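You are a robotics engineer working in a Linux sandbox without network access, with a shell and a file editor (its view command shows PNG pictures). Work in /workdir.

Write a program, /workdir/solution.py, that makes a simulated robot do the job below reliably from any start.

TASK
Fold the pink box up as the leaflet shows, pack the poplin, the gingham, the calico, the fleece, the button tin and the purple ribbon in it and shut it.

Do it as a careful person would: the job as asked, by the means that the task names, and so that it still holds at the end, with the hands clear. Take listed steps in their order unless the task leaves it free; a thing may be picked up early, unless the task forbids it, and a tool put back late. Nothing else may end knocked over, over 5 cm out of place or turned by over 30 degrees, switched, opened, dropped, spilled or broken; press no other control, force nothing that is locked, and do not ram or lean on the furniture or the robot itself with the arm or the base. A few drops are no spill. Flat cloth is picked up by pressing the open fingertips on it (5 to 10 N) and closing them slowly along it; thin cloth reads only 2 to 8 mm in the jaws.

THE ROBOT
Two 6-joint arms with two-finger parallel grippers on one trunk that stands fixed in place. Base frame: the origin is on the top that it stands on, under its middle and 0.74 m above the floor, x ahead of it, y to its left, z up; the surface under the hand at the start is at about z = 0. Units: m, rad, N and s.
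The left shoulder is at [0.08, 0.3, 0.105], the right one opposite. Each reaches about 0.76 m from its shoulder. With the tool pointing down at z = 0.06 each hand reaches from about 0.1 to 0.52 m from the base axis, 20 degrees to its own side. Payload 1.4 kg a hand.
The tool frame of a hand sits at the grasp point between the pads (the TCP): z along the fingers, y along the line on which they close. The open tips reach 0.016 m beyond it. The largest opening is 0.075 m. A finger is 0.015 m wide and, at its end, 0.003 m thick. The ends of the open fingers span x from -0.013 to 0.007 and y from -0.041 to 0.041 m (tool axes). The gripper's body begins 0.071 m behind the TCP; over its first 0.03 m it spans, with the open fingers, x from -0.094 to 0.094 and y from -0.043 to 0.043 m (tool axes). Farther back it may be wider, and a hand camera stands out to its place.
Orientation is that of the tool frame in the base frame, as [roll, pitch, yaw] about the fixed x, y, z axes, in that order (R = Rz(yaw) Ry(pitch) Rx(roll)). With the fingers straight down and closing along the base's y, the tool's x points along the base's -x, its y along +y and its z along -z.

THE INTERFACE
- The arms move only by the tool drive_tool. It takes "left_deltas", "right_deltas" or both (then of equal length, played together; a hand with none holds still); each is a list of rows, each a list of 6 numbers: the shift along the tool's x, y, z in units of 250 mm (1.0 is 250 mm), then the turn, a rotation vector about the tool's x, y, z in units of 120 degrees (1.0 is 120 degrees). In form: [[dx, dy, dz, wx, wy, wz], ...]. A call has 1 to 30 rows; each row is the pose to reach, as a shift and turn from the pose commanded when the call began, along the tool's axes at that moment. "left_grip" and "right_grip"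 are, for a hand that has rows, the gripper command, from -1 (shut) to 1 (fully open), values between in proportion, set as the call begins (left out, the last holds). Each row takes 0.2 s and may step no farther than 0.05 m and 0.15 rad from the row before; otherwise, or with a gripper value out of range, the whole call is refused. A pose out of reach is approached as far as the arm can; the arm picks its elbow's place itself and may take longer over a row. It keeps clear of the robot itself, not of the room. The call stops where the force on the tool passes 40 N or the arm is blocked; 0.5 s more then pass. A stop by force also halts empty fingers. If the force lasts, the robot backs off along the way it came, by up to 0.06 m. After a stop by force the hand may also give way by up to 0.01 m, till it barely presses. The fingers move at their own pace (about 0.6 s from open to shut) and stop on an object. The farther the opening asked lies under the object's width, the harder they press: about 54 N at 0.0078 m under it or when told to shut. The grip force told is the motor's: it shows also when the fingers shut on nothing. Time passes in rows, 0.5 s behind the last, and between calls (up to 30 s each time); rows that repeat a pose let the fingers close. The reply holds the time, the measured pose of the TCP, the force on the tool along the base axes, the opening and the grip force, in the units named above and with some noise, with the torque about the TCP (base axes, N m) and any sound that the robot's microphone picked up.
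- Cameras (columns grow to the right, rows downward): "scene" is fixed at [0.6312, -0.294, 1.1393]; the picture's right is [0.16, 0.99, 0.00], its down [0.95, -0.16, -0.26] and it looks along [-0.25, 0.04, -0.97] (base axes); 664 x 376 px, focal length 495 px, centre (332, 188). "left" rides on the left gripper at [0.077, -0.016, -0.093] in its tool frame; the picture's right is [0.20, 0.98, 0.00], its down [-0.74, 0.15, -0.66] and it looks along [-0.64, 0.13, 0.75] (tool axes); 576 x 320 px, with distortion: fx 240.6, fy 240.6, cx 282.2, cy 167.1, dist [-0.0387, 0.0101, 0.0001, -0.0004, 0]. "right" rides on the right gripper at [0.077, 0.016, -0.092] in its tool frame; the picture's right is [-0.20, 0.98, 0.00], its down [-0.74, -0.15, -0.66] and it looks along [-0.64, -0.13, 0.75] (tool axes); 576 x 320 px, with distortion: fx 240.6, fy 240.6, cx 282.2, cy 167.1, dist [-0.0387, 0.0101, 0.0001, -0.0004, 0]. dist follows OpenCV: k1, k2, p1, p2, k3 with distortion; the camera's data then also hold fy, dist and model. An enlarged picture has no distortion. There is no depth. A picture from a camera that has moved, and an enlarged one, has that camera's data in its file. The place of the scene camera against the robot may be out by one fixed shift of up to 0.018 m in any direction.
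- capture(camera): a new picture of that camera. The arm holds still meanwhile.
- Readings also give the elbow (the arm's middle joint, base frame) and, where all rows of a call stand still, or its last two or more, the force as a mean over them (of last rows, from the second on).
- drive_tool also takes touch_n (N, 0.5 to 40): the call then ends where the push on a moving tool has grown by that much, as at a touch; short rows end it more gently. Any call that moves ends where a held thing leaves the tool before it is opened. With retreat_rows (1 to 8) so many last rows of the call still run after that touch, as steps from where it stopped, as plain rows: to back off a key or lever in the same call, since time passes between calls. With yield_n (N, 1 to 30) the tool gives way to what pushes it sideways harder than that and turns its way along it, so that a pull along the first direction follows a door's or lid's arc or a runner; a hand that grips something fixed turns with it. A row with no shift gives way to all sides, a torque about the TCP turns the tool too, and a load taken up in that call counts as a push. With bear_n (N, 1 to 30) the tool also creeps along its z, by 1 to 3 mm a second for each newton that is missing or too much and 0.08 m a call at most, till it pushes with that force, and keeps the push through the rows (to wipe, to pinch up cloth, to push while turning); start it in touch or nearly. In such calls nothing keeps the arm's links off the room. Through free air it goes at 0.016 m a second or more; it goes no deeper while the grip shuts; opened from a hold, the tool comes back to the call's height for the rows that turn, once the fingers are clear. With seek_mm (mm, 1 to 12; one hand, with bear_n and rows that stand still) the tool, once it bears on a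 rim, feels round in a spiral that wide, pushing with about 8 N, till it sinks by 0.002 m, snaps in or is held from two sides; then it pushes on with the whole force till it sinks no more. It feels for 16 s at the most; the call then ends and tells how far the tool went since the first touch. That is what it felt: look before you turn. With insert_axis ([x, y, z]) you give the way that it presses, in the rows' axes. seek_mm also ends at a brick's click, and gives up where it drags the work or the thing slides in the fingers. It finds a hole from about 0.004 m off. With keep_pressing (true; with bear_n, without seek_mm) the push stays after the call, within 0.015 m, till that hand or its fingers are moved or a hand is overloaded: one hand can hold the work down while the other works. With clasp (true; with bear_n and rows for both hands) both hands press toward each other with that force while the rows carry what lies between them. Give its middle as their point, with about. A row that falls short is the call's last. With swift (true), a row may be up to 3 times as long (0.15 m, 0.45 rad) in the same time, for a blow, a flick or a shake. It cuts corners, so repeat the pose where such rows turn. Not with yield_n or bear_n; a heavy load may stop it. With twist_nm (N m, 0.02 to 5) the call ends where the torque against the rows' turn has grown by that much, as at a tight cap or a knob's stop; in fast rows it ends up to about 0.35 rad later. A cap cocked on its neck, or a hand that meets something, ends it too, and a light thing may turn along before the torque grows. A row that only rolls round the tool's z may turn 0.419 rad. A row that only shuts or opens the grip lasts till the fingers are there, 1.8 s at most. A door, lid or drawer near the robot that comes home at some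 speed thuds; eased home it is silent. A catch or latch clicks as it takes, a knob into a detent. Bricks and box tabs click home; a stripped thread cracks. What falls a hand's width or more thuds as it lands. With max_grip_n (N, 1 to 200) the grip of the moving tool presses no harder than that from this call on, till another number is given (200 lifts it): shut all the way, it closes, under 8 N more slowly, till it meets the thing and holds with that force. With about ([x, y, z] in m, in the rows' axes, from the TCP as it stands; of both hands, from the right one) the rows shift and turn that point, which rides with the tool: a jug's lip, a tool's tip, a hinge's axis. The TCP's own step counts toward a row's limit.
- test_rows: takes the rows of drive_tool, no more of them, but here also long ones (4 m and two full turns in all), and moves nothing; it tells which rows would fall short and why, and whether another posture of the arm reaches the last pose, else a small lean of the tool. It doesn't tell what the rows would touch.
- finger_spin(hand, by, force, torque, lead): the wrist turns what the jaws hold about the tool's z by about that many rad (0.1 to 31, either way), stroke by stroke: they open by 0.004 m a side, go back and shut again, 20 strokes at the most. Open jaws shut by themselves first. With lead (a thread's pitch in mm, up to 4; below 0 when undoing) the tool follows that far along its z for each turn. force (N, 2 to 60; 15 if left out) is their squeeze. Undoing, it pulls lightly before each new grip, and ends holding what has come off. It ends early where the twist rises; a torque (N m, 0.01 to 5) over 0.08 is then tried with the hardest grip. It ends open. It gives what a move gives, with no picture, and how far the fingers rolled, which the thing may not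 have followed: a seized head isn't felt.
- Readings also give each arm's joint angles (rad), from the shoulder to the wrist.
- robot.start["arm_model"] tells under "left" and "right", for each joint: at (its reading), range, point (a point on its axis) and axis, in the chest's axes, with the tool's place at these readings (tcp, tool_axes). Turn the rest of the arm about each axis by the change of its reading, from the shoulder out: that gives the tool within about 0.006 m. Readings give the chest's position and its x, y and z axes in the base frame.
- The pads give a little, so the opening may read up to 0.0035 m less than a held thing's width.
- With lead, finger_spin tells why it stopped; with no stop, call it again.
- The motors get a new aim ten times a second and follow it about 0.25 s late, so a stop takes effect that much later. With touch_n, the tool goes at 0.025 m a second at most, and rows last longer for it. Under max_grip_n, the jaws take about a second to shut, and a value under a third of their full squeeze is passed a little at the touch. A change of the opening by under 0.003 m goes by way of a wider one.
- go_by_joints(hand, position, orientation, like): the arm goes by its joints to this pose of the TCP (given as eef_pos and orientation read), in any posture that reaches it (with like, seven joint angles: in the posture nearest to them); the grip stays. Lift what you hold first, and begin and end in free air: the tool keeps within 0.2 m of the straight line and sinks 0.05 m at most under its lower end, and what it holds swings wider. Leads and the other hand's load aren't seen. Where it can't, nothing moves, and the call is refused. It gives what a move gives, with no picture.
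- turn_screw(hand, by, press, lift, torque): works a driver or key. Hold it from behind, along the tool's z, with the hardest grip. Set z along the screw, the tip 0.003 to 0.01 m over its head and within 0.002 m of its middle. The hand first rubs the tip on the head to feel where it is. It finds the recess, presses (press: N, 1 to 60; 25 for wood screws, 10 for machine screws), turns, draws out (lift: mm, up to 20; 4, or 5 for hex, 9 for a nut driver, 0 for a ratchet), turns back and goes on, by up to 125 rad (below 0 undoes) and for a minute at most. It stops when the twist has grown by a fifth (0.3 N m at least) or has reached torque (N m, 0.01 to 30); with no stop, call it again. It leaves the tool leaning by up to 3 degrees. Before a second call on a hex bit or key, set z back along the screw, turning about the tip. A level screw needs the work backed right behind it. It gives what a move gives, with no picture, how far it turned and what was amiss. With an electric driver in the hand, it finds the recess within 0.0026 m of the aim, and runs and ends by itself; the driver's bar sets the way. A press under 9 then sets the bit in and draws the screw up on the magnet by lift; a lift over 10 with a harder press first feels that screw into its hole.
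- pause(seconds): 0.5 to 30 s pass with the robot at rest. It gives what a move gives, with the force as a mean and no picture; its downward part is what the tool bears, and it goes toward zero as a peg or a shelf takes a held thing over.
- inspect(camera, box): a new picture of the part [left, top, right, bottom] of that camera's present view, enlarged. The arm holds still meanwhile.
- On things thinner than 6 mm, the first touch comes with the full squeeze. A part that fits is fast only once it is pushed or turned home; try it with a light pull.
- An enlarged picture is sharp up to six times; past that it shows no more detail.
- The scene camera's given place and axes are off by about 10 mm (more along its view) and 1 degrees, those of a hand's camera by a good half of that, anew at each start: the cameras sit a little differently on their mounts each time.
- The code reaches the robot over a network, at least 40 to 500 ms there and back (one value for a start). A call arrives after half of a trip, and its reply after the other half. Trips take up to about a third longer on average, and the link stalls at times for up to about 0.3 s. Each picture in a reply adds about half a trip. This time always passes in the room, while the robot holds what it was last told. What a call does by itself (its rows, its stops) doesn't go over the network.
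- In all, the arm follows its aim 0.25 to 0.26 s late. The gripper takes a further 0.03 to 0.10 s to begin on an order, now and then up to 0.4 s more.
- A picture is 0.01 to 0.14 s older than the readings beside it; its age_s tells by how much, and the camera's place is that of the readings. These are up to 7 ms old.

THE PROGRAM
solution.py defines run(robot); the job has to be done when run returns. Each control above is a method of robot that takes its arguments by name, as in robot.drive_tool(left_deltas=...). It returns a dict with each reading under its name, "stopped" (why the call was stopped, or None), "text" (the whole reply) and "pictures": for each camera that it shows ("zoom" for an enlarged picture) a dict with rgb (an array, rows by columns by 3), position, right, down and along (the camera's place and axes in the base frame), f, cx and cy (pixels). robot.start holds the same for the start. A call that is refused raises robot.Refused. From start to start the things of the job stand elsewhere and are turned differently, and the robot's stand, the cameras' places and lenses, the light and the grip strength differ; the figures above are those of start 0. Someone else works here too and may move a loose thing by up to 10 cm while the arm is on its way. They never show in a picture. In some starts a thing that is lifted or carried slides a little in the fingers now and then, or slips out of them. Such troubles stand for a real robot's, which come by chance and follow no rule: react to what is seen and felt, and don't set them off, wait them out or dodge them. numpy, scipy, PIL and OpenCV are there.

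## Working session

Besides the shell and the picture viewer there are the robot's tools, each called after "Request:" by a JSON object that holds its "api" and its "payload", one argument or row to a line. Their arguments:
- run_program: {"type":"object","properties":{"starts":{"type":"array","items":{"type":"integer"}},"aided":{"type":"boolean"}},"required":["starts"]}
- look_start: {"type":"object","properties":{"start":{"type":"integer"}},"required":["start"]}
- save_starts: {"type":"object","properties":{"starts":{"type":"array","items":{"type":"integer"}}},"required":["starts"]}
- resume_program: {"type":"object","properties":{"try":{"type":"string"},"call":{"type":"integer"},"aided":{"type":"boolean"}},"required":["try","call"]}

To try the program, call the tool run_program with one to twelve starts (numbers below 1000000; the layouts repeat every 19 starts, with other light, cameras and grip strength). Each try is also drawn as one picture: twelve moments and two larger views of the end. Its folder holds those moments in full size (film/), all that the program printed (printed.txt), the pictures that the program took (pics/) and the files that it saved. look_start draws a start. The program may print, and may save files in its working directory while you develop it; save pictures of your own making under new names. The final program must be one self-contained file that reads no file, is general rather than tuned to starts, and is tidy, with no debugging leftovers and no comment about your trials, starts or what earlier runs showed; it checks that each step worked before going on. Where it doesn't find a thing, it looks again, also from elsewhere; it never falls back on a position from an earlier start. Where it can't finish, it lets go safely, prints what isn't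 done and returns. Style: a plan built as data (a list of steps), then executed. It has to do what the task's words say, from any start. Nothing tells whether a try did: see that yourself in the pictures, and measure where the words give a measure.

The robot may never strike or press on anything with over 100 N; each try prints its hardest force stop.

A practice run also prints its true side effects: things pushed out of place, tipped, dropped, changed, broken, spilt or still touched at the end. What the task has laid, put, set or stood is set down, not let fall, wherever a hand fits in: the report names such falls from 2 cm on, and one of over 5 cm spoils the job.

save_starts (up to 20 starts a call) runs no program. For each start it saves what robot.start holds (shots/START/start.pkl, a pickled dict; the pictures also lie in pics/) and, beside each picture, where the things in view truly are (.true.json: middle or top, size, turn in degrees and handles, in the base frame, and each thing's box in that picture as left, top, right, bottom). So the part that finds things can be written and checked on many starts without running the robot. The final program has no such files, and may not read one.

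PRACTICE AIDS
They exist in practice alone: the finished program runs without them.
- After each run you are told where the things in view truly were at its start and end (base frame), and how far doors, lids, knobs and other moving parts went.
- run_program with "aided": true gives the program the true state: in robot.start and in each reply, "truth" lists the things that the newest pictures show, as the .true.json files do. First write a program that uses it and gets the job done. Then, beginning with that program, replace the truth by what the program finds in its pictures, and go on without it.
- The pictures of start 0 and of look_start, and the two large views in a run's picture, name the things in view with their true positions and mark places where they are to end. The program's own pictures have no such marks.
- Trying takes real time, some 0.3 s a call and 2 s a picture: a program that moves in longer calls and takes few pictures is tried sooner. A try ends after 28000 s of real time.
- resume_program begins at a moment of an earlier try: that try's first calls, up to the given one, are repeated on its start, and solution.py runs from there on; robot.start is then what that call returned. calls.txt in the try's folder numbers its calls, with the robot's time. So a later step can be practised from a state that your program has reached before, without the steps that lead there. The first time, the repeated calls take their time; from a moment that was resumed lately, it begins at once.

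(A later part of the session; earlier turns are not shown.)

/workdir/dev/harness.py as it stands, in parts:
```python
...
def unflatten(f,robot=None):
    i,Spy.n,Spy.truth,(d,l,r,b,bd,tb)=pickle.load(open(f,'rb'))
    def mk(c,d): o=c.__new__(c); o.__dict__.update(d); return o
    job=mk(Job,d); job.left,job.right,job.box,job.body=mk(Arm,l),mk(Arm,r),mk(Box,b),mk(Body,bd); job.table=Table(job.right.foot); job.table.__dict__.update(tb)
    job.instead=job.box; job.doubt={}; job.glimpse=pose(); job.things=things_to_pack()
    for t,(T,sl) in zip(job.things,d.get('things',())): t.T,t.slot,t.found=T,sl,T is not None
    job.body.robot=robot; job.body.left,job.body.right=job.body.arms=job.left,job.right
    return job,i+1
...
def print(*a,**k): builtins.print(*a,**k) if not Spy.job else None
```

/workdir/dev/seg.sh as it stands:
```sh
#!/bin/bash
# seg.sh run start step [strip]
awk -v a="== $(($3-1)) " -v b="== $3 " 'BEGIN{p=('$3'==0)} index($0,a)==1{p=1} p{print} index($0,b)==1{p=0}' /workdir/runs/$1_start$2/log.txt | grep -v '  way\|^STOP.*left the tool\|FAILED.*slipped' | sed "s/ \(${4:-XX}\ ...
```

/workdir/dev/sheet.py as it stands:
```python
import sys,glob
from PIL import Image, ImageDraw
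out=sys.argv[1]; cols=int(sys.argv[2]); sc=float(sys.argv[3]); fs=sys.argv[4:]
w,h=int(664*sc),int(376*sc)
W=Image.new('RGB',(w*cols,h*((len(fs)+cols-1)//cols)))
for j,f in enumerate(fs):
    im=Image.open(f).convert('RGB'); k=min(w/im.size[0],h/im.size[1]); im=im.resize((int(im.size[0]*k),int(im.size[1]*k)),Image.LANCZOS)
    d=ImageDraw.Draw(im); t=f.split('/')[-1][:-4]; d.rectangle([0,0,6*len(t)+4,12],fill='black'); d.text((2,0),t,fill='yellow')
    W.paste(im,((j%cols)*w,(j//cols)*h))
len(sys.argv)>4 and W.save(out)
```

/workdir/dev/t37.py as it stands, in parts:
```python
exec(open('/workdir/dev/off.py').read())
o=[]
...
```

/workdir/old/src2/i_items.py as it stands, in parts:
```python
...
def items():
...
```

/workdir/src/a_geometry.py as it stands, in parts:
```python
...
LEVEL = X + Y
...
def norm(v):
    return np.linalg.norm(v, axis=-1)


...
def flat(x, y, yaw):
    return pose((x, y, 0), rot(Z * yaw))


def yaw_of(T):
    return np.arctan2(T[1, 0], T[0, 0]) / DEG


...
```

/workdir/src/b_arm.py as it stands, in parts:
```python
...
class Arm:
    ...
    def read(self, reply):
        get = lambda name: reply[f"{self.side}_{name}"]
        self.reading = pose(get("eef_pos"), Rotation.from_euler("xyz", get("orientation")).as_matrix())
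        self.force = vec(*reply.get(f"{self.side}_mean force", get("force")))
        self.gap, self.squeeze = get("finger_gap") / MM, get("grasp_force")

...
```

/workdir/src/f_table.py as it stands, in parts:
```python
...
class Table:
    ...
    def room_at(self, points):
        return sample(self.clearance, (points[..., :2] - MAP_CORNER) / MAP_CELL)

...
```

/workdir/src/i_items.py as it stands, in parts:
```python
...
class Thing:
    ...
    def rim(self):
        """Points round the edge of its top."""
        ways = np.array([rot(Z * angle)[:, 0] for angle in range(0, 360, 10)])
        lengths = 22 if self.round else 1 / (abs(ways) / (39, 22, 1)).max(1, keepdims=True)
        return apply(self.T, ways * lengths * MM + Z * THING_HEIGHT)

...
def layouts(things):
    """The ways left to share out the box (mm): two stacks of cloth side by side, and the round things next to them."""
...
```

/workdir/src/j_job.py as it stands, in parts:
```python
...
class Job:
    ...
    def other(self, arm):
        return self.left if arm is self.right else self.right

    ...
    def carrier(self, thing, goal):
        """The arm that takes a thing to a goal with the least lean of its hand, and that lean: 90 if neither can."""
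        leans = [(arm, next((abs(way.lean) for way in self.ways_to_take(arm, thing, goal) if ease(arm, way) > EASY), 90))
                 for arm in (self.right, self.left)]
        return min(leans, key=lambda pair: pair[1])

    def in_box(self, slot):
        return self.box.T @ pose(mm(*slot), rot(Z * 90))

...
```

View /tmp/s.png

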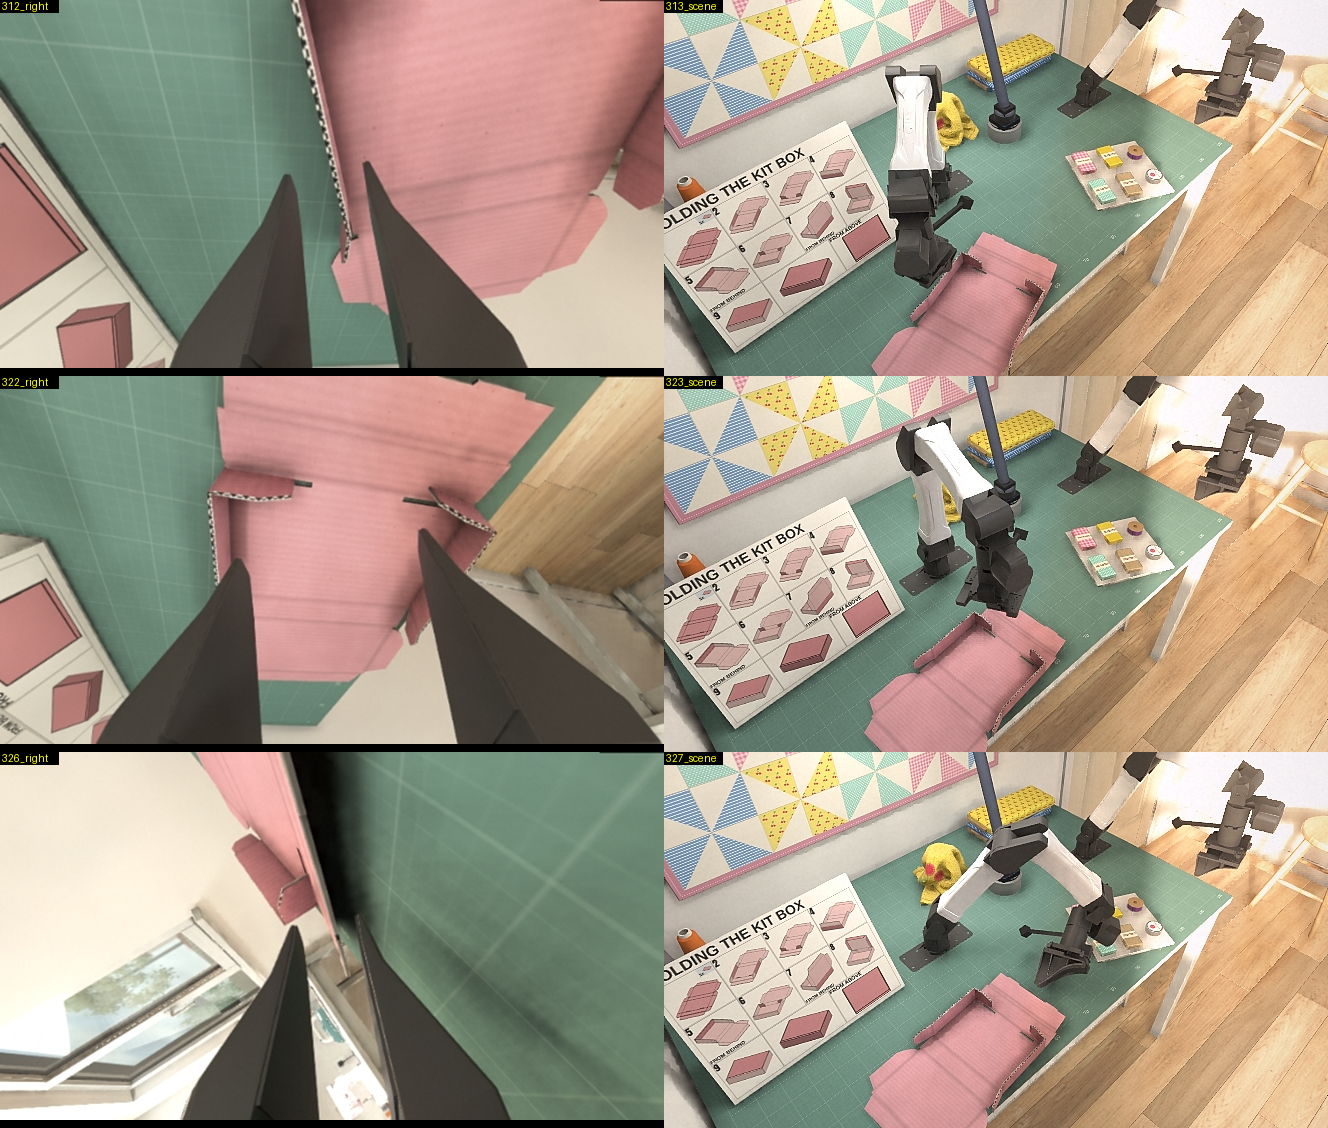

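```bash
cd /workdir; for d in runs/10[1-6]_*; do [ -f $d/log.txt ] && { echo -n "$d "; awk '/way front_wall_folds/{p=1} p&&/ pinch r/{print; exit}' $d/log.txt | sed 's/T\[.*\]//; s/ \(LS\|RS\|LFE\|RFE\|RBE\|LBE\)-\?[0-9]*//g' | tr -d '\n'; awk '/way front_wall_folds/{p=1} p&&/ chk /{print; exit}' $d/log.txt | grep -o ' FW[0-9]*' | tail -1; }; done 2>/dev/null | grep pinch | cut -c1-130
```

```text
runs/101_start107    . 277 pinch r tip (-0 -93 16) lag (-0 0 -2) F (0 0 0) gap 24.3/0.1  FW32 FW32
runs/101_start108    . 360 pinch r tip (2 -95 17) lag (2 -1 -1) F (-0 0 -0) gap 24.4/0.0  FW32 FW32
runs/101_start109    . 305 pinch r tip (0 -95 17) lag (0 -2 -1) F (-0 -1 -1) gap 23.8/0.0  FW33 FW33
runs/101_start111    . 317 pinch r tip (1 -94 16) lag (1 -1 -2) F (-1 -1 0) gap 24.5/0.1  FW31 FW31
runs/101_start115    . 291 pinch r tip (-0 -94 17) lag (-0 -1 -1) F (0 -1 0) gap 23.9/0.2  FW32 FW32
runs/101_start41    . 303 pinch r tip (1 -94 17) lag (1 -1 -1) F (-1 -1 0) gap 23.9/0.1  FW32 FW32
runs/101_start42    . 283 pinch r tip (2 -95 17) lag (2 -2 -1) F (-1 -0 -1) gap 24.1/0.1  FW33 FW33
runs/101_start43    . 322 pinch r tip (-1 -94 16) lag (-1 -1 -2) F (-1 -0 0) gap 23.9/0.1  FW33 FW33
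runs/101_start45    . 383 pinch r tip (-0 -97 14) lag (-0 -2 -2) F (0 -0 -0) gap 23.9/0.0  FW25 FW25
runs/101_start47    . 329 pinch r tip (-0 -94 16) lag (-0 -1 -2) F (-1 -2 -0) gap 23.8/0.1  FW33 FW33
runs/101_start49    . 300 pinch r tip (0 -94 17) lag (0 -1 -1) F (-1 -1 -0) gap 24.2/0.1  FW32 FW32
runs/101_start57    . 337 pinch r tip (-0 -94 17) lag (-0 -1 -1) F (-0 -0 0) gap 23.8/0.1  FW32 FW32
runs/102_start111    . 317 pinch r tip (1 -94 15) lag (1 -1 -2) F (-1 -1 -0) gap 24.5/0.1  FW32 FW32
runs/102_start116    . 371 pinch r tip (1 -95 16) lag (1 -2 -2) F (-0 -1 -0) gap 24.4/0.0  FW32 FW32
runs/102_start120    . 348 pinch r tip (0 -95 17) lag (0 -2 -1) F (-1 -1 -0) gap 24.2/0.2  FW32 FW32
runs/102_start121    . 359 pinch r tip (0 -95 16) lag (0 -1 -2) F (1 -0 -0) gap 23.7/0.0  FW32 FW32
runs/102_start122    . 352 pinch r tip (1 -94 18) lag (1 -1 0) F (0 -1 -1) gap 24.1/0.1  FW33 FW33
runs/102_start124    . 335 pinch r tip (1 -95 17) lag (1 -2 -1) F (-0 -1 -1) gap 23.9/0.1  FW33 FW33
runs/102_start126    . 287 pinch r tip (-1 -97 14) lag (-1 -2 -1) F (0 2 0) gap 23.7/0.1  FW26 FW26
runs/102_start128    . 306 pinch r tip (-0 -94 17) lag (-0 -1 -0) F (-1 -0 0) gap 24.1/0.1  FW32 FW32
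runs/102_start129    . 286 pinch r tip (1 -94 17) lag (1 -1 -1) F (0 0 -1) gap 24.3/0.1  FW33 FW33
runs/102_start131    . 286 pinch r tip (0 -94 17) lag (0 -1 -1) F (-0 0 -1) gap 24.3/0.1  FW32 FW32
runs/102_start132    . 314 pinch r tip (0 -95 14) lag (0 -0 -1) F (-1 -1 -0) gap 24.1/0.1  FW26 FW26
runs/102_start47    . 331 pinch r tip (-1 -94 17) lag (-1 -1 -1) F (-1 -0 -1) gap 24.0/0.1  FW32 FW32
runs/103_start111    . 317 pinch r tip (0 -95 16) lag (0 -1 -2) F (-1 -0 -1) gap 24.1/0.0  FW32 FW32
runs/103_start116    . 363 pinch r tip (1 -95 17) lag (1 -2 -0) F (-0 -1 1) gap 24.4/0.1  FW32 FW32
runs/103_start132    . 314 pinch r tip (0 -95 15) lag (0 -1 -2) F (-1 -1 -0) gap 23.4/0.0  FW29 FW29
runs/103_start133    . 328 pinch r tip (0 -94 17) lag (0 -1 -1) F (-0 -0 0) gap 24.4/0.1  FW32 FW32
runs/103_start134    . 290 pinch r tip (0 -95 17) lag (0 -2 -0) F (0 -1 -0) gap 24.2/0.1  FW32 FW32
runs/103_start136    . 287 pinch r tip (0 -94 16) lag (0 -0 -2) F (-0 -1 0) gap 24.4/0.1  FW32 FW32
runs/103_start137    . 287 pinch r tip (1 -92 17) lag (1 1 -1) F (0 -1 0) gap 23.6/0.0  FW32 FW32
runs/103_start138    . 311 pinch r tip (1 -94 13) lag (1 -0 -3) F (-2 -1 0) gap 23.9/0.0  FW27 FW27
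runs/103_start139    . 311 pinch r tip (1 -92 16) lag (1 1 -2) F (0 -2 -1) gap 24.5/0.1  FW33 FW33
runs/103_start141    . 355 pinch r tip (1 -94 17) lag (1 -1 -1) F (-1 -1 0) gap 24.1/0.1  FW32 FW32
runs/103_start144    . 299 pinch r tip (0 -95 17) lag (0 -2 -1) F (1 0 -0) gap 24.1/0.0  FW32 FW32
runs/103_start47    . 329 pinch r tip (-0 -93 17) lag (-0 -0 -1) F (-1 -1 -0) gap 23.8/0.0  FW32 FW32
runs/105_start132    . 314 pinch r tip (1 -95 14) lag (1 -1 -2) F (0 -1 0) gap 23.4/0.0  FW26 FW26
runs/105_start139    . 300 pinch r tip (-0 -94 17) lag (-0 -1 -1) F (-0 -1 0) gap 23.9/0.2  FW32 FW32
runs/105_start145    . 286 pinch r tip (1 -93 16) lag (1 0 -2) F (-0 0 0) gap 24.0/0.0  FW33 FW33
runs/105_start148    . 296 pinch r tip (0 -94 16) lag (0 -1 -1) F (0 -1 -0) gap 23.9/0.1  FW32 FW32
runs/105_start201    . 288 pinch r tip (-0 -95 18) lag (-0 -2 0) F (-0 0 0) gap 23.5/0.0  FW33 FW33
runs/105_start203    . 354 pinch r tip (0 -96 15) lag (0 -1 -0) F (-0 -1 0) gap 23.7/0.1  FW25 FW25
runs/105_start206    . 298 pinch r tip (-1 -95 16) lag (-1 -1 -2) F (-0 -0 1) gap 23.5/0.1  FW32 FW32
runs/105_start207    . 301 pinch r tip (-0 -95 13) lag (-0 -1 -2) F (-0 -1 0) gap 24.2/0.0  FW25 FW25
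runs/105_start208    . 323 pinch r tip (1 -94 15) lag (1 -0 -2) F (-2 -1 -1) gap 24.3/0.0  FW29 FW29
runs/105_start209    . 319 pinch r tip (1 -94 17) lag (1 -1 -1) F (-1 -1 0) gap 24.4/0.0  FW33 FW33
runs/105_start47    . 339 pinch r tip (-0 -94 16) lag (-0 -1 -2) F (-1 -1 0) gap 23.8/0.1  FW32 FW32
runs/106_start111    . 317 pinch r tip (1 -95 16) lag (1 -1 -2) F (-1 -1 -1) gap 23.8/0.0  FW32 FW32
runs/106_start132    . 314 pinch r tip (-0 -94 14) lag (-0 0 -2) F (0 -2 -0) gap 24.1/0.1  FW28 FW28
runs/106_start152    . 357 pinch r tip (2 -95 16) lag (2 -2 -2) F (1 1 1) gap 23.6/0.2  FW33 FW33
runs/106_start153    . 289 pinch r tip (-1 -95 17) lag (-1 -2 -1) F (-0 -1 0) gap 24.1/0.1  FW33 FW33
runs/106_start154    . 348 pinch r tip (0 -95 16) lag (0 -2 -2) F (-0 -1 0) gap 24.2/0.2  FW33 FW33
runs/106_start156    . 292 pinch r tip (-0 -94 15) lag (-0 -1 -3) F (-1 0 -0) gap 24.1/0.1  FW33 FW33
runs/106_start203    . 358 pinch r tip (0 -95 17) lag (0 -2 -1) F (-0 -1 0) gap 24.0/0.1  FW33 FW33
runs/106_start206    . 298 pinch r tip (-1 -121 14) lag (0 0 0) F (0 -0 -0) gap 24.2/0.0  FW14 FW14
runs/106_start207    . 301 pinch r tip (-1 -95 15) lag (-1 -1 -1) F (0 -0 -0) gap 24.0/0.1  FW25 FW25
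runs/106_start208    . 309 pinch r tip (1 -94 16) lag (1 -1 -2) F (-1 -1 -0) gap 24.0/0.1  FW32 FW32
```

```bash
cd /workdir; dev/seg.sh 106 206 7; dev/seg.sh 106 206 6 | tail -12; dev/seg.sh 105 206 7; dev/seg.sh 106 207 7; dev/seg.sh 106 153 7;  dev/seg.sh 106 208 9; dev/seg.sh 106 208 10 | head -30
```

```text
== 6 turn the left front ear in call 263 t 461.7
  chk 267 0.89 d1/0.1 E[353 -392 -177.2] | T[369 -399 -176.0 0] LS88 RS88 LFE91 RFE90 LBE-16
   . 268 pinch r tip (-65 -68 16) lag (-0 1 2) F (1 1 -0) gap 24.0/0.0 T[369 -399 -176.0 0] LS88 LFE91 RFE90 LBE-16
   . 269 pinch r tip (-64 -68 15) lag (1 0 1) F (-1 -0 0) gap 2.2/59.2 T[369 -399 -176.0 0] LS88 LFE90 RFE90 LBE-16
   . 270 pinch r tip (-68 -82 12) lag (-4 4 14) F (2 2 2) gap 2.2/59.0 T[388 -383 -162.0 62] LS84 LFE83 RFE89 FW55 WT4 IW2 LBE-16 BW-2
   . 272 pinch r tip (-61 -67 20) lag (4 1 6) F (-0 0 2) gap 2.2/58.9 T[391 -421 -162.0 3] LS92 RS88 LFE76 RFE89 FW2 LBE-16
   . 273 grip r tip (-64 -68 20) lag (1 1 5) F (0 -0 1) gap 22.0/0.1 T[391 -421 -162.0 0] LS89 RS88 LFE77 RFE89 FW14 LBE-16
   . 274 pinch r tip (-67 -69 56) lag (-0 -0 -2) F (2 -0 0) gap 22.0/0.1 T[391 -421 -162.0 0] LS89 RS88 LFE77 RFE89 FW14 LBE-16
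 fit 278 0.83 d32/14.4 E[375 -416 -162.9] FW16 | T[391 -421 -162.0 0] LS89 RS88 LFE77 RFE89 FW14
== 7 lift the front wall call 279 t 497.6
== 5 turn the right front ear in call 246 t 421.9
  chk 250 0.66 d1/0.1 E[348 -393 -175.3] | T[364 -400 -174.0 0] LS89 LFE-16 RFE90 LBE-16
   . 251 pinch r tip (-114 -105 18) lag (-1 -1 3) F (-1 1 1) gap 24.0/0.0 T[364 -400 -174.0 0] LS89 LFE-16 RFE90 LBE-16
   . 252 pinch r tip (-115 -105 18) lag (-2 -1 3) F (-0 -0 0) gap 2.0/59.2 T[364 -400 -175.0 0] LS87 LFE-17 RFE90 LBE-16
   . 254 pinch r tip (-87 -29 19) lag (-4 6 10) F (-1 -1 4) gap 2.2/58.7 T[367 -402 -176.0 0] LS89 LFE152 RFE90 LBE-16
   . 256 pinch r tip (-71 -63 20) lag (-5 2 2) F (-1 1 1) gap 2.0/58.8 T[369 -399 -176.0 0] LS88 LFE97 RFE90 LBE-16
   . 257 grip r tip (-68 -63 19) lag (-3 2 0) F (-1 0 0) gap 22.0/0.1 T[369 -399 -176.0 0] LS88 LFE91 RFE90 LBE-16
   . 258 pinch r tip (-67 -63 55) lag (0 2 -4) F (3 -2 -1) gap 22.0/0.1 T[369 -399 -176.0 0] LS88 RS88 LFE91 RFE90 LBE-16
 fit 262 0.89 d5/1.9 E[353 -393 -177.2] LFE89 | T[369 -399 -176.0 0] LS88 RS88 LFE91 RFE90 RBE-13
== 6 turn the left front ear in call 263 t 461.7
== 6 turn the left front ear in call 263 t 462.3
  chk 267 0.89 d1/0.0 E[350 -396 -177.7] | T[364 -403 -177.0 0] LS88 RS88 LFE90 RFE88 LBE-14
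   . 268 pinch r tip (-64 -68 16) lag (1 0 1) F (0 0 -0) gap 24.0/0.0 T[364 -403 -177.0 0] LS88 LFE90 RFE88 LBE-14
   . 269 pinch r tip (-64 -68 16) lag (0 0 1) F (-0 -0 1) gap 2.2/58.7 T[364 -403 -177.0 0] LS88 LFE90 RFE88 LBE-14
   . 270 pinch r tip (-69 -84 11) lag (-5 2 13) F (1 0 4) gap 2.2/59.1 T[375 -378 -169.0 61] LS82 LFE85 RFE87 FW58 WT2 LBE-14
   . 272 pinch r tip (-65 -69 16) lag (-0 -0 1) F (-0 -1 0) gap 2.2/59.3 T[377 -415 -168.0 0] LS88 LFE82 RFE87 FW32 LBE-14
   . 273 grip r tip (-65 -69 16) lag (-0 -1 1) F (0 -0 -0) gap 22.0/0.0 T[377 -415 -168.0 0] LS88 LFE82 RFE87 FW32 LBE-14
   . 274 pinch r tip (-67 -69 58) lag (-1 -1 -0) F (0 -0 -1) gap 22.0/0.0 T[377 -415 -168.0 0] LS88 RS88 LFE82 RFE87 FW32 LBE-14
 fit 278 0.84 d17/8.3 E[362 -409 -169.4] FW35 | T[377 -415 -168.0 0] LS88 RS88 LFE82 RFE87 FW32 RBE-16
== 7 lift the front wall call 279 t 498.3
== 6 turn the left front ear in call 280 t 530.1
  chk 284 0.91 d1/0.3 E[351 -390 -176.8] | T[354 -397 -176.0 0] LS89 LFE91 RFE90 LBE-14
   . 285 pinch r tip (-66 -68 18) lag (-1 1 3) F (0 -0 0) gap 24.2/0.1 T[354 -397 -176.0 0] LS89 LFE91 RFE90 LBE-14
   . 286 pinch r tip (-65 -68 18) lag (-1 0 3) F (1 -0 0) gap 2.2/55.7 T[354 -398 -177.0 0] LS89 LFE90 RFE90 LBE-14
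   . 287 pinch r tip (-67 -85 10) lag (-3 1 11) F (2 -0 4) gap 2.2/56.7 T[361 -366 -171.0 61] LS88 LFE87 RFE89 FW60 WT2 LBE-14 BW-2
   . 289 pinch r tip (-63 -68 18) lag (2 0 3) F (1 0 0) gap 2.2/55.8 T[361 -405 -171.0 1] LS91 LFE85 RFE89 FW24 LBE-14 BW-2
   . 290 grip r tip (-65 -68 17) lag (-0 0 2) F (-0 0 1) gap 22.1/0.0 T[361 -405 -171.0 0] LS89 LFE85 RFE89 FW25 LBE-14
   . 291 pinch r tip (-66 -69 55) lag (1 -1 -3) F (3 0 -1) gap 22.1/0.0 T[361 -405 -171.0 0] LS89 RS87 LFE85 RFE89 FW25 LBE-14
 fit 295 0.90 d10/5.4 E[358 -399 -171.6] FW29 | T[361 -405 -171.0 0] LS89 RS87 LFE85 RFE89 FW25 RBE-14
== 7 lift the front wall call 296 t 566.6
== 6 turn the left front ear in call 268 t 468.2
  chk 272 0.91 d1/0.2 E[347 -393 -177.7] | T[350 -393 -178.0 0] LS88 LFE91 RFE90 LBE-14
   . 273 pinch r tip (-67 -68 18) lag (-2 0 3) F (-0 0 0) gap 23.7/0.0 T[350 -393 -178.0 0] LS88 LFE91 RFE90 LBE-14
   . 274 pinch r tip (-66 -68 17) lag (-2 0 2) F (0 -0 0) gap 2.2/53.8 T[349 -393 -178.0 0] LS88 LFE90 RFE90 LBE-14
   . 275 pinch r tip (-68 -85 11) lag (-4 2 13) F (1 0 3) gap 2.2/54.2 T[353 -361 -175.0 61] LS86 LFE88 RFE89 FW60 WT2 LBE-14
   . 277 pinch r tip (-69 -67 17) lag (-4 1 2) F (2 1 0) gap 2.2/54.6 T[356 -398 -175.0 0] LS89 LFE87 RFE89 FW33 LBE-14
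   . 278 grip r tip (-68 -68 17) lag (-4 0 2) F (0 -0 0) gap 22.2/0.1 T[356 -398 -175.0 0] LS89 LFE87 RFE89 FW33 LBE-14
   . 279 pinch r tip (-65 -69 53) lag (1 -1 -4) F (0 -0 -0) gap 22.2/0.1 T[356 -398 -175.0 0] LS89 RS87 LFE87 RFE89 FW33 LBE-14
 fit 283 0.88 d9/3.0 E[354 -399 -174.9] FW36 | T[356 -398 -175.0 0] LS89 RS87 LFE87 RFE89 FW33 RBE-14
== 7 lift the front wall call 284 t 503.3
== 8 fold the front wall up call 320 t 613.4
FAILED 320 easiest the work is out of the right arm's reach
FAILED 320 easiest the work is out of the right arm's reach
FAILED 320 easiest the work is out of the right arm's reach
  chk 324 0.92 d1/0.4 E[363 -402 -170.5] | T[373 -411 -170.0 0] RS88 RFE89 FW51 RBE-14
   . 325 pinch r tip (104 1 19) lag (1 1 2) F (0 -1 0) gap 30.3/0.0 T[373 -411 -170.0 0] RS88 RFE89 FW51 RBE-14
   . 326 pinch r tip (104 1 18) lag (1 1 1) F (-0 0 -0) gap 2.1/57.0 T[371 -411 -170.0 0] RS86 RFE89 FW51 RBE-14
   . 327 pinch r tip (102 -9 22) lag (-0 2 -0) F (-1 1 -1) gap 2.1/57.3 T[373 -411 -176.0 1] RS85 RFE89 FW51 RBE-14
   . 328 pinch r tip (102 1 19) lag (-0 1 2) F (0 -1 0) gap 2.1/57.1 T[373 -411 -176.0 0] RS86 RFE89 FW51 RBE-14
   . 329 grip r tip (103 1 18) lag (0 1 1) F (0 -0 0) gap 22.2/0.1 T[373 -411 -176.0 0] RS86 RFE89 FW51 RBE-14
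   . 330 pinch r tip (106 -0 60) lag (1 -0 -1) F (0 -1 -1) gap 22.2/0.1 T[373 -411 -176.0 0] RS86 RFE89 FW51 RBE-14
 fit 334 0.88 d1/0.3 E[362 -402 -175.8] | T[373 -411 -176.0 0] LS87 RS86 LFE89 RFE89 FW51 RBE-14
  chk 338 0.77 d0/0.2 E[362 -402 -175.6] | T[373 -411 -176.0 0] LS87 RS86 LFE89 RFE89 FW51
   . 339 pinch r tip (-1 -97 37) lag (-1 -1 2) F (0 -0 1) gap 23.7/0.0 T[373 -411 -176.0 0] LS87 RS86 LFE89 RFE89 FW51
   . 340 pinch r tip (0 -96 36) lag (0 -1 1) F (-0 -0 1) gap 2.1/57.0 T[373 -413 -175.0 0] LS87 RS86 LFE89 RFE89 FW51 IW2
   . 341 pinch r tip (-1 -86 39) lag (0 -3 14) F (1 -1 3) gap 2.1/57.0 T[374 -412 -175.0 0] LS87 RS86 LFE89 RFE89 FW58 WT75 IW12
   . 343 pinch r tip (-2 -94 37) lag (-2 -0 1) F (-0 0 1) gap 2.1/57.2 T[374 -412 -175.0 0] LS87 RS86 LFE89 RFE89 FW48 WT46 IW4
   . 344 grip r tip (-2 -95 36) lag (-2 -1 1) F (-1 0 0) gap 22.2/0.0 T[374 -412 -175.0 0] LS87 RS86 LFE89 RFE89 FW48 WT40
   . 345 pinch r tip (1 -88 92) lag (1 -1 -1) F (1 1 -1) gap 22.2/0.2 T[374 -412 -175.0 0] LS87 RS86 LFE89 RFE89 FW48 WT40
 fit 349 0.88 d1/0.0 E[364 -401 -175.8] WT30 | T[374 -412 -175.0 0] LS87 RS86 LFE89 RFE89 FW48 WT40 RBE-14
 fit 353 0.84 d2/0.1 E[364 -401 -175.7] WT31 | T[374 -412 -175.0 0] LS87 RS86 LFE89 RFE89 FW48 WT40 LBE-15
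== 9 bend the front wall over call 354 t 661.8
== 9 bend the front wall over call 354 t 661.8
  chk 358 0.67 d6/0.6 E[364 -407 -175.1] | T[374 -412 -175.0 0] LS87 RS86 LFE89 RFE89 FW48 WT40
   . 359 brush r tip (-2 -126 85) lag (1 -0 2) F (-0 -0 0) gap 50.1/0.1 T[374 -412 -175.0 0] LS87 RS86 LFE89 RFE89 FW48 WT40
   . 360 brush r tip (-2 -113 84) lag (2 -7 8) F (1 -2 2) gap 49.8/0.0 T[374 -414 -175.0 0] LS87 RS86 LFE89 RFE89 FW48 WT51 IW3
   . 361 brush r tip (-2 -98 81) lag (2 -10 13) F (1 -2 3) gap 49.8/0.1 T[374 -414 -175.0 0] LS87 RS86 LFE89 RFE89 FW51 WT64 IW6
   . 362 brush r tip (-2 -76 75) lag (3 -9 12) F (1 -1 5) gap 49.8/0.1 T[374 -414 -175.0 0] LS87 RS86 LFE89 RFE89 FW66 WT71 IW7
   . 363 brush r tip (-3 -62 64) lag (1 -5 9) F (-1 1 4) gap 49.8/0.0 T[374 -414 -175.0 0] LS87 RS86 LFE89 RFE89 FW85 WT74 IW7
   . 364 brush r tip (-3 -62 54) lag (-1 -2 9) F (0 1 3) gap 49.8/0.1 T[374 -414 -175.0 0] LS87 RS87 LFE90 RFE92 FW87 WT81 IW9
   . 365 brush r tip (-3 -62 38) lag (-3 3 9) F (-1 1 5) gap 50.1/0.1 T[374 -414 -175.0 0] LS90 RS90 LFE94 RFE95 FW90 WT94 IW9
   . 366 brush r tip (-2 -63 31) lag (-3 5 13) F (-1 1 7) gap 50.1/0.4 T[374 -414 -175.0 0] LS91 RS91 LFE94 RFE95 FW91 WT98 IW14
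   . 367 brush r tip (-2 -55 24) lag (-4 4 16) F (-0 -1 6) gap 38.1/0.1 T[374 -410 -175.0 0] LS91 RS91 LFE93 RFE94 FW91 WT98 IW24
   . 368 brush r tip (-3 -58 22) lag (0 0 0) F (-1 0 1) gap 29.7/4.7 T[374 -409 -175.0 0] LS91 RS91 LFE93 RFE93 FW91 WT98 IW34
   . 369 brush r tip (-3 -57 17) lag (-4 3 12) F (-0 1 6) gap 31.2/2.1 T[374 -409 -175.0 0] LS91 RS91 LFE92 RFE92 FW91 WT98 IW37
   . 370 brush r tip (-3 -60 12) lag (-4 2 11) F (-0 1 5) gap 22.8/3.2 T[373 -409 -176.0 0] LS91 RS91 LFE91 RFE91 FW90 WT98 IW55
   . 371 brush r tip (-3 -61 13) lag (-3 1 3) F (-0 0 2) gap 22.8/3.7 T[373 -409 -176.0 0] LS91 RS91 LFE90 RFE90 FW90 WT98 IW55
   . 372 brush r tip (-2 -60 12) lag (-4 2 14) F (0 0 9) gap 22.8/4.5 T[373 -409 -176.0 0] LS91 RS91 LFE90 RFE90 FW90 WT98 IW55
   . 373 brush r tip (-2 -61 12) lag (-2 1 2) F (1 -1 1) gap 22.8/4.4 T[373 -409 -176.0 0] LS91 RS91 LFE90 RFE90 FW90 WT98 IW55
   . 374 brush r tip (-1 -58 13) lag (-1 4 3) F (0 -0 3) gap 8.4/53.6 T[374 -419 -175.0 1] LS88 RS88 LFE90 RFE90 FW90 WT71 IW109
   . 375 brush r tip (-1 -58 12) lag (-7 4 36) F (2 -0 21) gap 8.4/53.4 T[374 -419 -175.0 1] LS88 RS88 LFE90 RFE90 FW90 WT71 IW109
NOTE 376 heard: click, click
   . 376 brush r tip (-1 -58 8) lag (-7 4 32) F (1 -0 18) gap 9.0/14.8 T[374 -419 -175.0 0] LS88 RS88 LFE90 RFE90 FW90 WT81 IW100
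   . 377 brush r tip (-2 -57 9) lag (-0 1 1) F (-0 1 1) gap 9.0/15.7 T[374 -419 -175.0 0] LS88 RS88 LFE90 RFE90 FW90 WT81 IW100
   . 378 brush r tip (-2 -57 9) lag (-0 1 1) F (0 -0 1) gap 14.1/0.1 T[374 -419 -175.0 0] LS88 RS88 LFE90 RFE90 FW89 WT81 IW98
   . 379 grip r tip (-1 -58 9) lag (0 1 1) F (0 -0 0) gap 22.2/0.1 T[374 -419 -175.0 0] LS88 RS88 LFE90 RFE90 FW89 WT81 IW98
   . 380 squeeze_wall r tip (1 -61 56) lag (1 0 -4) F (2 -2 -2) gap 22.2/0.0 T[374 -419 -175.0 0] LS88 RS88 LFE90 RFE90 FW89 WT81 IW98
 fit 384 0.90 d12/0.1 E[364 -412 -175.6] FW90 | T[374 -419 -175.0 0] LS88 RS88 LFE90 RFE90 FW89 WT81 IW98 RBE-14
  chk 388 0.86 d1/0.2 E[363 -412 -175.4] | T[374 -419 -175.0 0] LS88 RS88 LFE90 RFE90 FW89 WT81 IW98
   . 389 settle r tip (-0 -69 72) lag (-0 -0 -0) F (-1 1 0) gap 75.0/0.1 T[374 -419 -175.0 0] LS88 RS88 LFE90 RFE90 FW89 WT81 IW98
   . 390 seat_wall r tip (-0 -66 40) lag (-16 -11 40) F (2 1 20) gap 74.7/0.1 T[374 -419 -175.0 0] LS89 RS89 LFE90 RFE90 FW90 WT88 IW90
   . 392 seat_wall r tip (-2 -69 69) lag (-2 0 -3) F (-2 2 1) gap 75.0/0.0 T[374 -419 -175.0 0] LS89 RS89 LFE90 RFE90 FW89 WT89 IW90
```

```bash
cd /workdir; cat dev/off.py dev/ed.py dev/mk.sh; cat src/i_items.py; ls runs/106_start111/state*; grep -n 'state_' dev/*.py | head
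```

```text
exec(open('/workdir/dev/load.py').read())
import os
_h=open('/workdir/dev/harness.py').read(); exec(_h[:_h.index('_fitted=Box.fitted')]); exec(_h[_h.index('def why'):_h.index('def run(')])
def log(*a): print(*a)
def state(run,call):
    f=[f for f in glob.glob(f'/workdir/runs/{run}*/state_*.pkl') if pickle.load(open(f,'rb'))[1]==call][0]; return unflatten(f)[0]
def why(arm,Ts):
    o=[]
    for T in Ts:
        q=arm.joints(T); m=np.minimum(q-JOINT_LOW,JOINT_HIGH-q); s=arm.slack(T); o.append((round(float(s),2),'post' if s<m.min()-1e-9 else 'J%d'%(m.argmin()+1),len(o)))
    return min(o)
exec(open('/workdir/dev/clash.py').read())
def sub(f,a,b):
    import glob; f=glob.glob('/workdir/src/'+f+'_*.py')[0] if len(f)==1 else f
    s=open(f).read(); assert s.count(a)==1,(f,a,s.count(a)); open(f,'w').write(s.replace(a,b))
def cut(f,a,b,new):
    import glob; f=glob.glob('/workdir/src/'+f+'_*.py')[0] if len(f)==1 else f
    s=open(f).read(); assert s.count(a)==1,(f,a); i=s.index(a); j=s.index(b,i) if b else len(s); open(f,'w').write(s[:i]+new+s[j:])
#!/bin/bash
cd /workdir; cat src/[a-y]_*.py dev/harness.py $@ > solution.py; python3 -m py_compile solution.py
# ---------------------------------------------------------------- the things to pack

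THING_HEIGHT, BOARD = 16.5 * MM, 8 * MM
VIEW_CELL, THING_SPAN = 1.5 * MM, 32     # the pictures are laid out in such cells, a thing's looks in so many each way
# How far from its middle a thing is gripped (mm), and the hand's lean.
MIDDLE_GRIPS = [(0, lean) for lean in (0, 10, -10, 20, -20, 30, -30, 40, -40)]
END_GRIPS = list(itertools.product((15, -15, 26, -26), (0, 10, -10, 20, -20)))


def ramp(value, none, full):
    return np.clip((value - none) / (full - none), 0, 1)


def colour_maps(rgb, glare):
    """How much each cell of a view from above looks like each colour. The mat's colour is (120, 150, 133).

    Glare tells where the camera has cut a channel off: a cell may have more of it than it shows.
    """
    r, g, b = cv2.split(blur(rgb, 1))
    total = r + g + b + 30
    red, yellow = (r - g) / total, (g - b) / total
    red_beyond = lambda due: np.clip(due, red, red + 0.04 * glare[..., 0]) - due
    sharp = rgb.sum(2) + 30
    mottled = cv2.erode(blur(abs(red - blur(red, 1.5)), 1.5), np.ones((5, 5)))
    bright = ramp(total / cv2.dilate(total, np.ones((35, 35))), 0.62, 0.74)
    printed = ramp(sharp / cv2.morphologyEx(sharp, cv2.MORPH_CLOSE, np.ones((5, 5))), 0.98, 0.9)
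    return {
        "white": ramp(np.hypot(red - 0.012, yellow - 0.022), 0.055, 0.03) * ramp(total, 280, 380),
        "teal": np.maximum(ramp(red, -0.015, -0.04) * bright, 0.5 * glare[..., 1]),
        "check": ramp(blur(red - 2 * yellow, 1.5), 0.02, 0.06) * ramp(mottled, 0.0003, 0.0035),
        "beige": ramp(np.hypot(red_beyond(0.045), 0.7 * (yellow - 0.078)), 0.032, 0.018),
        "yellow": ramp(yellow, 0.1, 0.15) * ramp(red, 0.11, 0.08),
        "tan": ramp(np.hypot(red_beyond(0.075), yellow - 0.085), 0.04, 0.02),
        "red": ramp(red - yellow, 0.03, 0.09),
        "dark": ramp(total / blur(total, 5), 0.85, 0.6),
        "print": printed,
        "blank": 1 - cv2.dilate(printed, np.ones((3, 3))),
        "edge": ramp(cv2.morphologyEx(sharp, cv2.MORPH_GRADIENT, np.ones((3, 3))) / sharp, 0.02, 0.1),
    }


def patch(x, y, length, width):
    return lambda u, v: (abs(u - x) < length / 2) & (abs(v - y) < width / 2)


def ring(inner, outer, y=0):
    return lambda u, v: (inner <= np.hypot(u, v - y)) & (np.hypot(u, v - y) < outer)


def cloth_looks(colour):
    def border(u, v):
        return patch(0, 0, 88, 54)(u, v) & ~patch(0, 0, 78, 44)(u, v)

    return [(colour, patch(-25, 0, 26, 42), 1), (colour, patch(25, 0, 26, 42), 1), ("white", patch(0, 0, 16, 40), 1),
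            ("blank", patch(0, 0, 5, 30), -0.6), (colour, border, -0.6)]


@dataclass(eq=False)
class Thing:
    """A thing to pack. Its looks list colours, the areas (mm) that have them, and below 0 those that don't."""
    name: str
    round: bool
    looks: list
    T: np.ndarray = None        # the middle of its underside, x along its length
    found: bool = False         # whether it has been seen there since it was last handled
    slot: tuple = None          # where in the box it has been put

    def rim(self):
        """Points round the edge of its top."""
        ways = np.array([rot(Z * angle)[:, 0] for angle in range(0, 360, 10)])
        lengths = 22 if self.round else 1 / (abs(ways) / (39, 22, 1)).max(1, keepdims=True)
        return apply(self.T, ways * lengths * MM + Z * THING_HEIGHT)

    def crowded_by(self, points):
        return norm((self.rim()[:, None] - points) * LEVEL).min() < 0.025

    def seen_in(self, picture, middle, reach):
        """Its likeliest pose within reach of a point on the surface that bears it, and how alike it looks there."""
        size = np.int32(2 * (np.broadcast_to(reach, 2) / VIEW_CELL + THING_SPAN))
        corner = middle[:2] - size / 2 * VIEW_CELL
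        rgb, glare = (picture.from_above(image, corner, size, VIEW_CELL, middle[2] + THING_HEIGHT)
                      for image in (picture.balanced, picture.rgb > 247))
        hidden = smoothed((rgb.max(2) < 110) & (np.ptp(rgb, axis=2) < 16), 1, 11)
        colours = {name: np.float32(np.where(hidden, 0.25, image)) for name, image in colour_maps(rgb, glare).items()}
        cells = np.stack(np.meshgrid(*[np.arange(-THING_SPAN, THING_SPAN + 1) * VIEW_CELL / MM] * 2), -1)
        found = []
        for yaw in np.arange(24) * (15 if self.round else 7.5):
            likeness = 1
            for colour, area, weight in self.looks:
                kernel = np.float32(area(*np.moveaxis(cells @ rot(Z * yaw)[:2, :2], -1, 0)))
                share = cv2.matchTemplate(colours[colour], kernel / kernel.sum(), cv2.TM_CCORR)
                likeness = likeness * ((weight < 0) + weight * share)
            _, best, _, cell = cv2.minMaxLoc(likeness)
            found.append((best, yaw, cell))
        best, yaw, cell = max(found)
        return pose((*(corner + (vec(*cell) + THING_SPAN) * VIEW_CELL), middle[2]), rot(Z * yaw)), best


def things_to_pack():
    return [Thing("poplin", False, cloth_looks("teal")), Thing("gingham", False, cloth_looks("check")),
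            Thing("calico", False, cloth_looks("beige")), Thing("fleece", False, cloth_looks("yellow")),
            Thing("button tin", True, [("red", ring(0, 6, 6), 1), ("red", ring(10, 15, 6), -1), ("white", ring(10, 15, 6), 1),
                                       ("print", patch(0, -7, 24, 4), 1), ("edge", ring(19.5, 23), 1)]),
            Thing("purple ribbon", True, [("dark", ring(0, 4.5), 1), ("tan", ring(8, 21), 1), ("tan", ring(23, 28), -0.6)])]


def layouts(things):
    """The ways left to share out the box (mm): two stacks of cloth side by side, and the round things next to them."""
    for side, stacks, row in itertools.product((-58, 58), sorted(set(itertools.permutations((0, 0, 1, 1))))[::-1],
                                               ((-25, 31), (31, -25))):
        slots = [(-side * s, 5, 3 + 16 * stacks[:i].count(s)) for i, s in enumerate(stacks)] + [(side, y, 3) for y in row]
        if all(thing.slot in (None, slot) for thing, slot in zip(things, slots)):
            yield slots


@dataclass
class Transfer:
    lean: float
    gap: float
    grasp: np.ndarray
    carry: list
    place: np.ndarray

    def __iter__(self):
        return iter([self.grasp, self.place] + self.carry)


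def transfers(arm, thing, goal, walls, others):
    """Take a thing across its width, and carry it level to a goal, just over the walls and clear of the others."""
    def aloft(T):
        under = walls[norm((walls - T[:3, 3]) * LEVEL) < 0.07, 2].max(initial=0.036)
        return raised(T, (under - T[2, 3]) / MM + 18)

    spins = (0, 35, -35, 70, -70) if thing.round else (0, 180)
    grips = MIDDLE_GRIPS + (END_GRIPS if thing.crowded_by(np.r_[walls, others]) and not thing.round else [])
    for (along, lean), margin, gap, *turns in itertools.product(grips, (4, 1), (62, 52), spins, spins):
        hold = tip_at(mm(along, 0, 4 + 6 * abs(np.sin(lean * DEG))), rot(-Y * lean) @ DOWN)
        start, end = [pose(T[:3, 3], (arm.facing(T[:3, 3]) @ DOWN if thing.round else T[:3, :3]) @ rot(Z * turn))
                      for T, turn in zip((thing.T, goal), turns)]
        if ease(arm, [start @ hold, end @ hold]) > 0 and hand_clearance(start @ hold, np.r_[walls, others], gap) > 2 * MM:
            carry = [aloft(between(start, end, t)) @ hold for t in np.linspace(0, 1, 8)]
            if min(hand_clearance(T, np.r_[walls, others], 52) for T in [end @ hold] + carry) > margin * MM:
                yield Transfer(lean, gap, start @ hold, carry, end @ hold)


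runs/106_start111/state_1056.5_0.3178.pkl
runs/106_start111/state_1096.1_0.3199.pkl
runs/106_start111/state_1137.0_0.3295.pkl
runs/106_start111/state_1169.1_0.3294.pkl
runs/106_start111/state_129.9_0.3116.pkl
runs/106_start111/state_233.6_0.3806.pkl
runs/106_start111/state_259.6_0.3832.pkl
runs/106_start111/state_314.2_0.3264.pkl
runs/106_start111/state_351.3_0.3235.pkl
runs/106_start111/state_439.5_0.3203.pkl
runs/106_start111/state_479.0_0.3177.pkl
runs/106_start111/state_514.5_0.3193.pkl
runs/106_start111/state_578.4_0.3173.pkl
runs/106_start111/state_605.5_0.3203.pkl
runs/106_start111/state_672.0_0.3233.pkl
runs/106_start111/state_728.3_0.3204.pkl
runs/106_start111/state_771.5_0.3212.pkl
runs/106_start111/state_827.5_0.329.pkl
runs/106_start111/state_867.8_0.3272.pkl
runs/106_start111/state_941.1_0.283.pkl
runs/106_start111/state_985.5_0.2821.pkl
dev/dry.py:5:f=[f for f in glob.glob(f'/workdir/runs/{sys.argv[1]}*/state_*.pkl') if pickle.load(open(f,'rb'))[1]==int(sys.argv[2])][0]
dev/dry.py:10:        s.T={'left':l['command'],'right':r['command']}; s.g={'left':.075,'right':.075}; s.t=float(f.split('state_')[1].split('_')[0]); s.start=s.rep(); s.start['right_eef_pos'][0]=float(f[:-4].split('_')[-1])
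dev/harness.py:78:    pickle.dump((i,Spy.n,Spy.truth,flatten(job)),open('state_%s_%s.pkl'%(r['clock'],r['right_eef_pos'][0]),'wb')); job.body.robot=robot
dev/harness.py:84:    fs=sorted(glob.glob('/workdir/runs/*/state_*.pkl'),key=lambda f:(abs(float(f.split('state_')[1].split('_')[0])-robot.start['clock'])+100*abs(float(f[:-4].split('_')[-1])-robot.start['right_eef_pos'][0]),-os.path.getmtime(f)))
dev/off.py:6:    f=[f for f in glob.glob(f'/workdir/runs/{run}*/state_*.pkl') if pickle.load(open(f,'rb'))[1]==call][0]; return unflatten(f)[0]
dev/st.py:6:    f=[f for f in glob.glob(f'/workdir/runs/{run}*/state_*.pkl') if pickle.load(open(f,'rb'))[1]==call][0]
dev/st.py:7:    class R: start=dict(clock=float(f.split('state_')[1].split('_')[0]),right_eef_pos=[float(f[:-4].split('_')[-1])])
dev/t36.py:2:jobs=[unflatten(f)[0] for f in sorted(glob.glob('runs/10[35]_*/state_*.pkl')) if pickle.load(open(f,'rb'))[0]==10]
dev/t37.py:4:    js=[(pickle.load(open(f,'rb'))[1],f) for f in glob.glob(d+'/state_*.pkl') if pickle.load(open(f,'rb'))[0]==22]
```

```bash
cd /workdir; cat > dev/t40.py <<'E'
exec(open('/workdir/dev/off.py').read())
import time
job=unflatten('runs/106_start111/state_1169.1_0.3294.pkl')[0]
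print(job.box.T[:3,3],yaw_of(job.box.T),{k:round(v) for k,v in job.box.angles.items()})
print([(t.name,t.slot,t.T[:3,3].round(3)) for t in job.things])
tin=job.things[4]; rib=job.things[5]
for slot in [s[4] for s in layouts(job.things)]+[(58,-30,3),(58,-37,3),(-58,-25,3)]:
    g=job.in_box(slot)
    print(slot,[(job.carrier(t,g)[0].side,job.carrier(t,g)[1]) for t in (tin,rib)],[job.carrier(replace(tin,T=flat(x,y,0)),g)[1] for x,y in((.2,-.02),(.3,0),(.4,-.02))])
t0=time.time()
for place in [flat(x, y, yaw) for x in np.arange(0.2, 0.42, 0.04) for y in np.arange(-0.1, 0.2, 0.04) for yaw in (0,)]:
    others = np.vstack([job.box.rim()] + [other.T[:3, 3] for other in job.things])
    a,b=job.table.room_at(place[None, :3, 3])[0] + 0.025, norm((others - place[:3, 3]) * LEVEL).min()
    if min(a,b)>.045: print(place[:2,3].round(2),round(a,3),round(b,3),job.carrier(tin,place)[1])
E
python3 dev/t40.py; cat src/f_table.py; python3 dev/sheet.py /tmp/s.png 2 1 runs/106_start111/film/11_*.png runs/106_start111/map_*.png
```

```text
[ 0.31 -0.18  0.  ] -86.07962184818503 {'floor': 0, 'front wall': 91, 'wall top': 85, 'inner wall': 95, 'back wall': 32, 'lid': 0, 'flap': 86, 'left side': 90, 'left front ear': 90, 'left back ear': 88, 'left wing': 55, 'right side': 90, 'right front ear': 90, 'right back ear': 88, 'right wing': 54}
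[('poplin', (0, 5, 3), array([ 0.31, -0.18,  0.  ])), ('gingham', (0, 5, 19), array([ 0.31, -0.18,  0.02])), ('calico', (-58, 5, 3), array([ 0.31, -0.12,  0.  ])), ('fleece', (-58, 5, 19), array([ 0.31, -0.12,  0.02])), ('button tin', None, array([0.41, 0.16, 0.01])), ('purple ribbon', None, array([0.32, 0.21, 0.01]))]
(58, -25, 3) [('right', 90), ('right', 30)] [0, 0, 30]
(58, 31, 3) [('right', 40), ('right', 30)] [10, 10, 30]
(58, -30, 3) [('right', 90), ('right', 30)] [10, 10, 30]
(58, -37, 3) [('right', 90), ('right', 90)] [10, 10, 90]
(-58, -25, 3) [('right', 90), ('right', 90)] [90, 90, 90]
[ 0.2  -0.02] 0.089 0.068 0
[0.2  0.02] 0.054 0.106 0
[0.2  0.14] 0.048 0.138 0
[0.2  0.18] 0.059 0.124 0
[ 0.24 -0.02] 0.074 0.062 0
[ 0.28 -0.02] 0.058 0.059 0
[ 0.32 -0.02] 0.051 0.057 0
# ---------------------------------------------------------------- the table

def smoothed(mask, gaps, specks):
    """A mask without gaps and without specks narrower than so many cells."""
    return grow(~grow(~grow(mask, gaps), gaps + specks - 1), specks)


class Table:
    """Where the table ends ahead of the robot, and how far each place on it is from anything but the green mat."""

    def __init__(self, foot):
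        self.foot = foot
        self.edge = self.clearance = None

    def update(self, pictures, blank):
        known = np.uint8(norm((MAP - self.foot) * LEVEL) < 0.105)
        for panel in PANELS.values():
            corners = (apply(blank.T, panel.outline)[:, :2] - MAP_CORNER) / MAP_CELL
            cv2.fillPoly(known, [np.int32(16 * corners)], 1, shift=4)

        def seen(masks):
            maps = [smoothed((picture.mapped(mask) > 0.4) | grow(known, 3), 3, 13) for picture, mask in zip(pictures, masks)]
            return smoothed(np.any(maps, 0), 7, 1)

        mat, green = seen(picture.mat for picture in pictures), seen(picture.green for picture in pictures)
        ahead = abs(MAP[:, 0, 1] - self.foot[1]) < 0.25
        self.edge = np.median((MAP[..., 0] * green)[ahead].max(1))
        beyond = MAP[..., 0] > self.edge - 0.03
        free = mat | beyond | ~grow(~green & ~beyond, 19)       # bright green is sunlit mat, but near a thing it may be cloth
        inside, outside = (cv2.distanceTransform(np.uint8(mask), cv2.DIST_L2, 5) for mask in (free, ~free))
        self.clearance = (inside - outside) * MAP_CELL

    def room_at(self, points):
        return sample(self.clearance, (points[..., :2] - MAP_CORNER) / MAP_CELL)

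    def clearing(self, boxes, touches=()):
        """The least shift, and its cost, that keeps the boxes on the table and clear of things, and the touches in reach."""
        shifts = mm(*itertools.product(range(-120, 121, 5), range(-200, 151, 5), [0]))
        crowding, trouble = np.zeros((2, len(shifts)))
        for box in boxes:
            rim = box.rim()
            crowding = np.maximum(crowding, 0.018 - self.room_at(rim[rim[:, 2] < 0.025][::2] + shifts[:, None]).min(1))
            trouble = np.maximum(trouble, (apply(box.T, BALANCE) + shifts)[:, 0] - (self.edge - 0.045))
        for point in touches:
            ahead, from_foot = (point + shifts)[:, 0], norm((point + shifts - self.foot) * LEVEL)
            trouble = np.max([trouble, 0.23 - from_foot, 0.19 - ahead, ahead - (self.edge - 0.05)], 0)
        cost = norm(shifts * (3, 1, 0)) + 10 * crowding + 30 * trouble
        return pose(shifts[cost.argmin()]), cost.min()

    def clear_place(self, box):
        return self.clearing([box])[0] @ box.T

    def way(self, box, goal, share=1):
        """Clear poses that lead the box to a goal, or that share of the way toward it."""
        return [box.T] + [self.clear_place(box.at(between(box.T, goal, t))) for t in np.linspace(0, share, 7)[1:]]
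```

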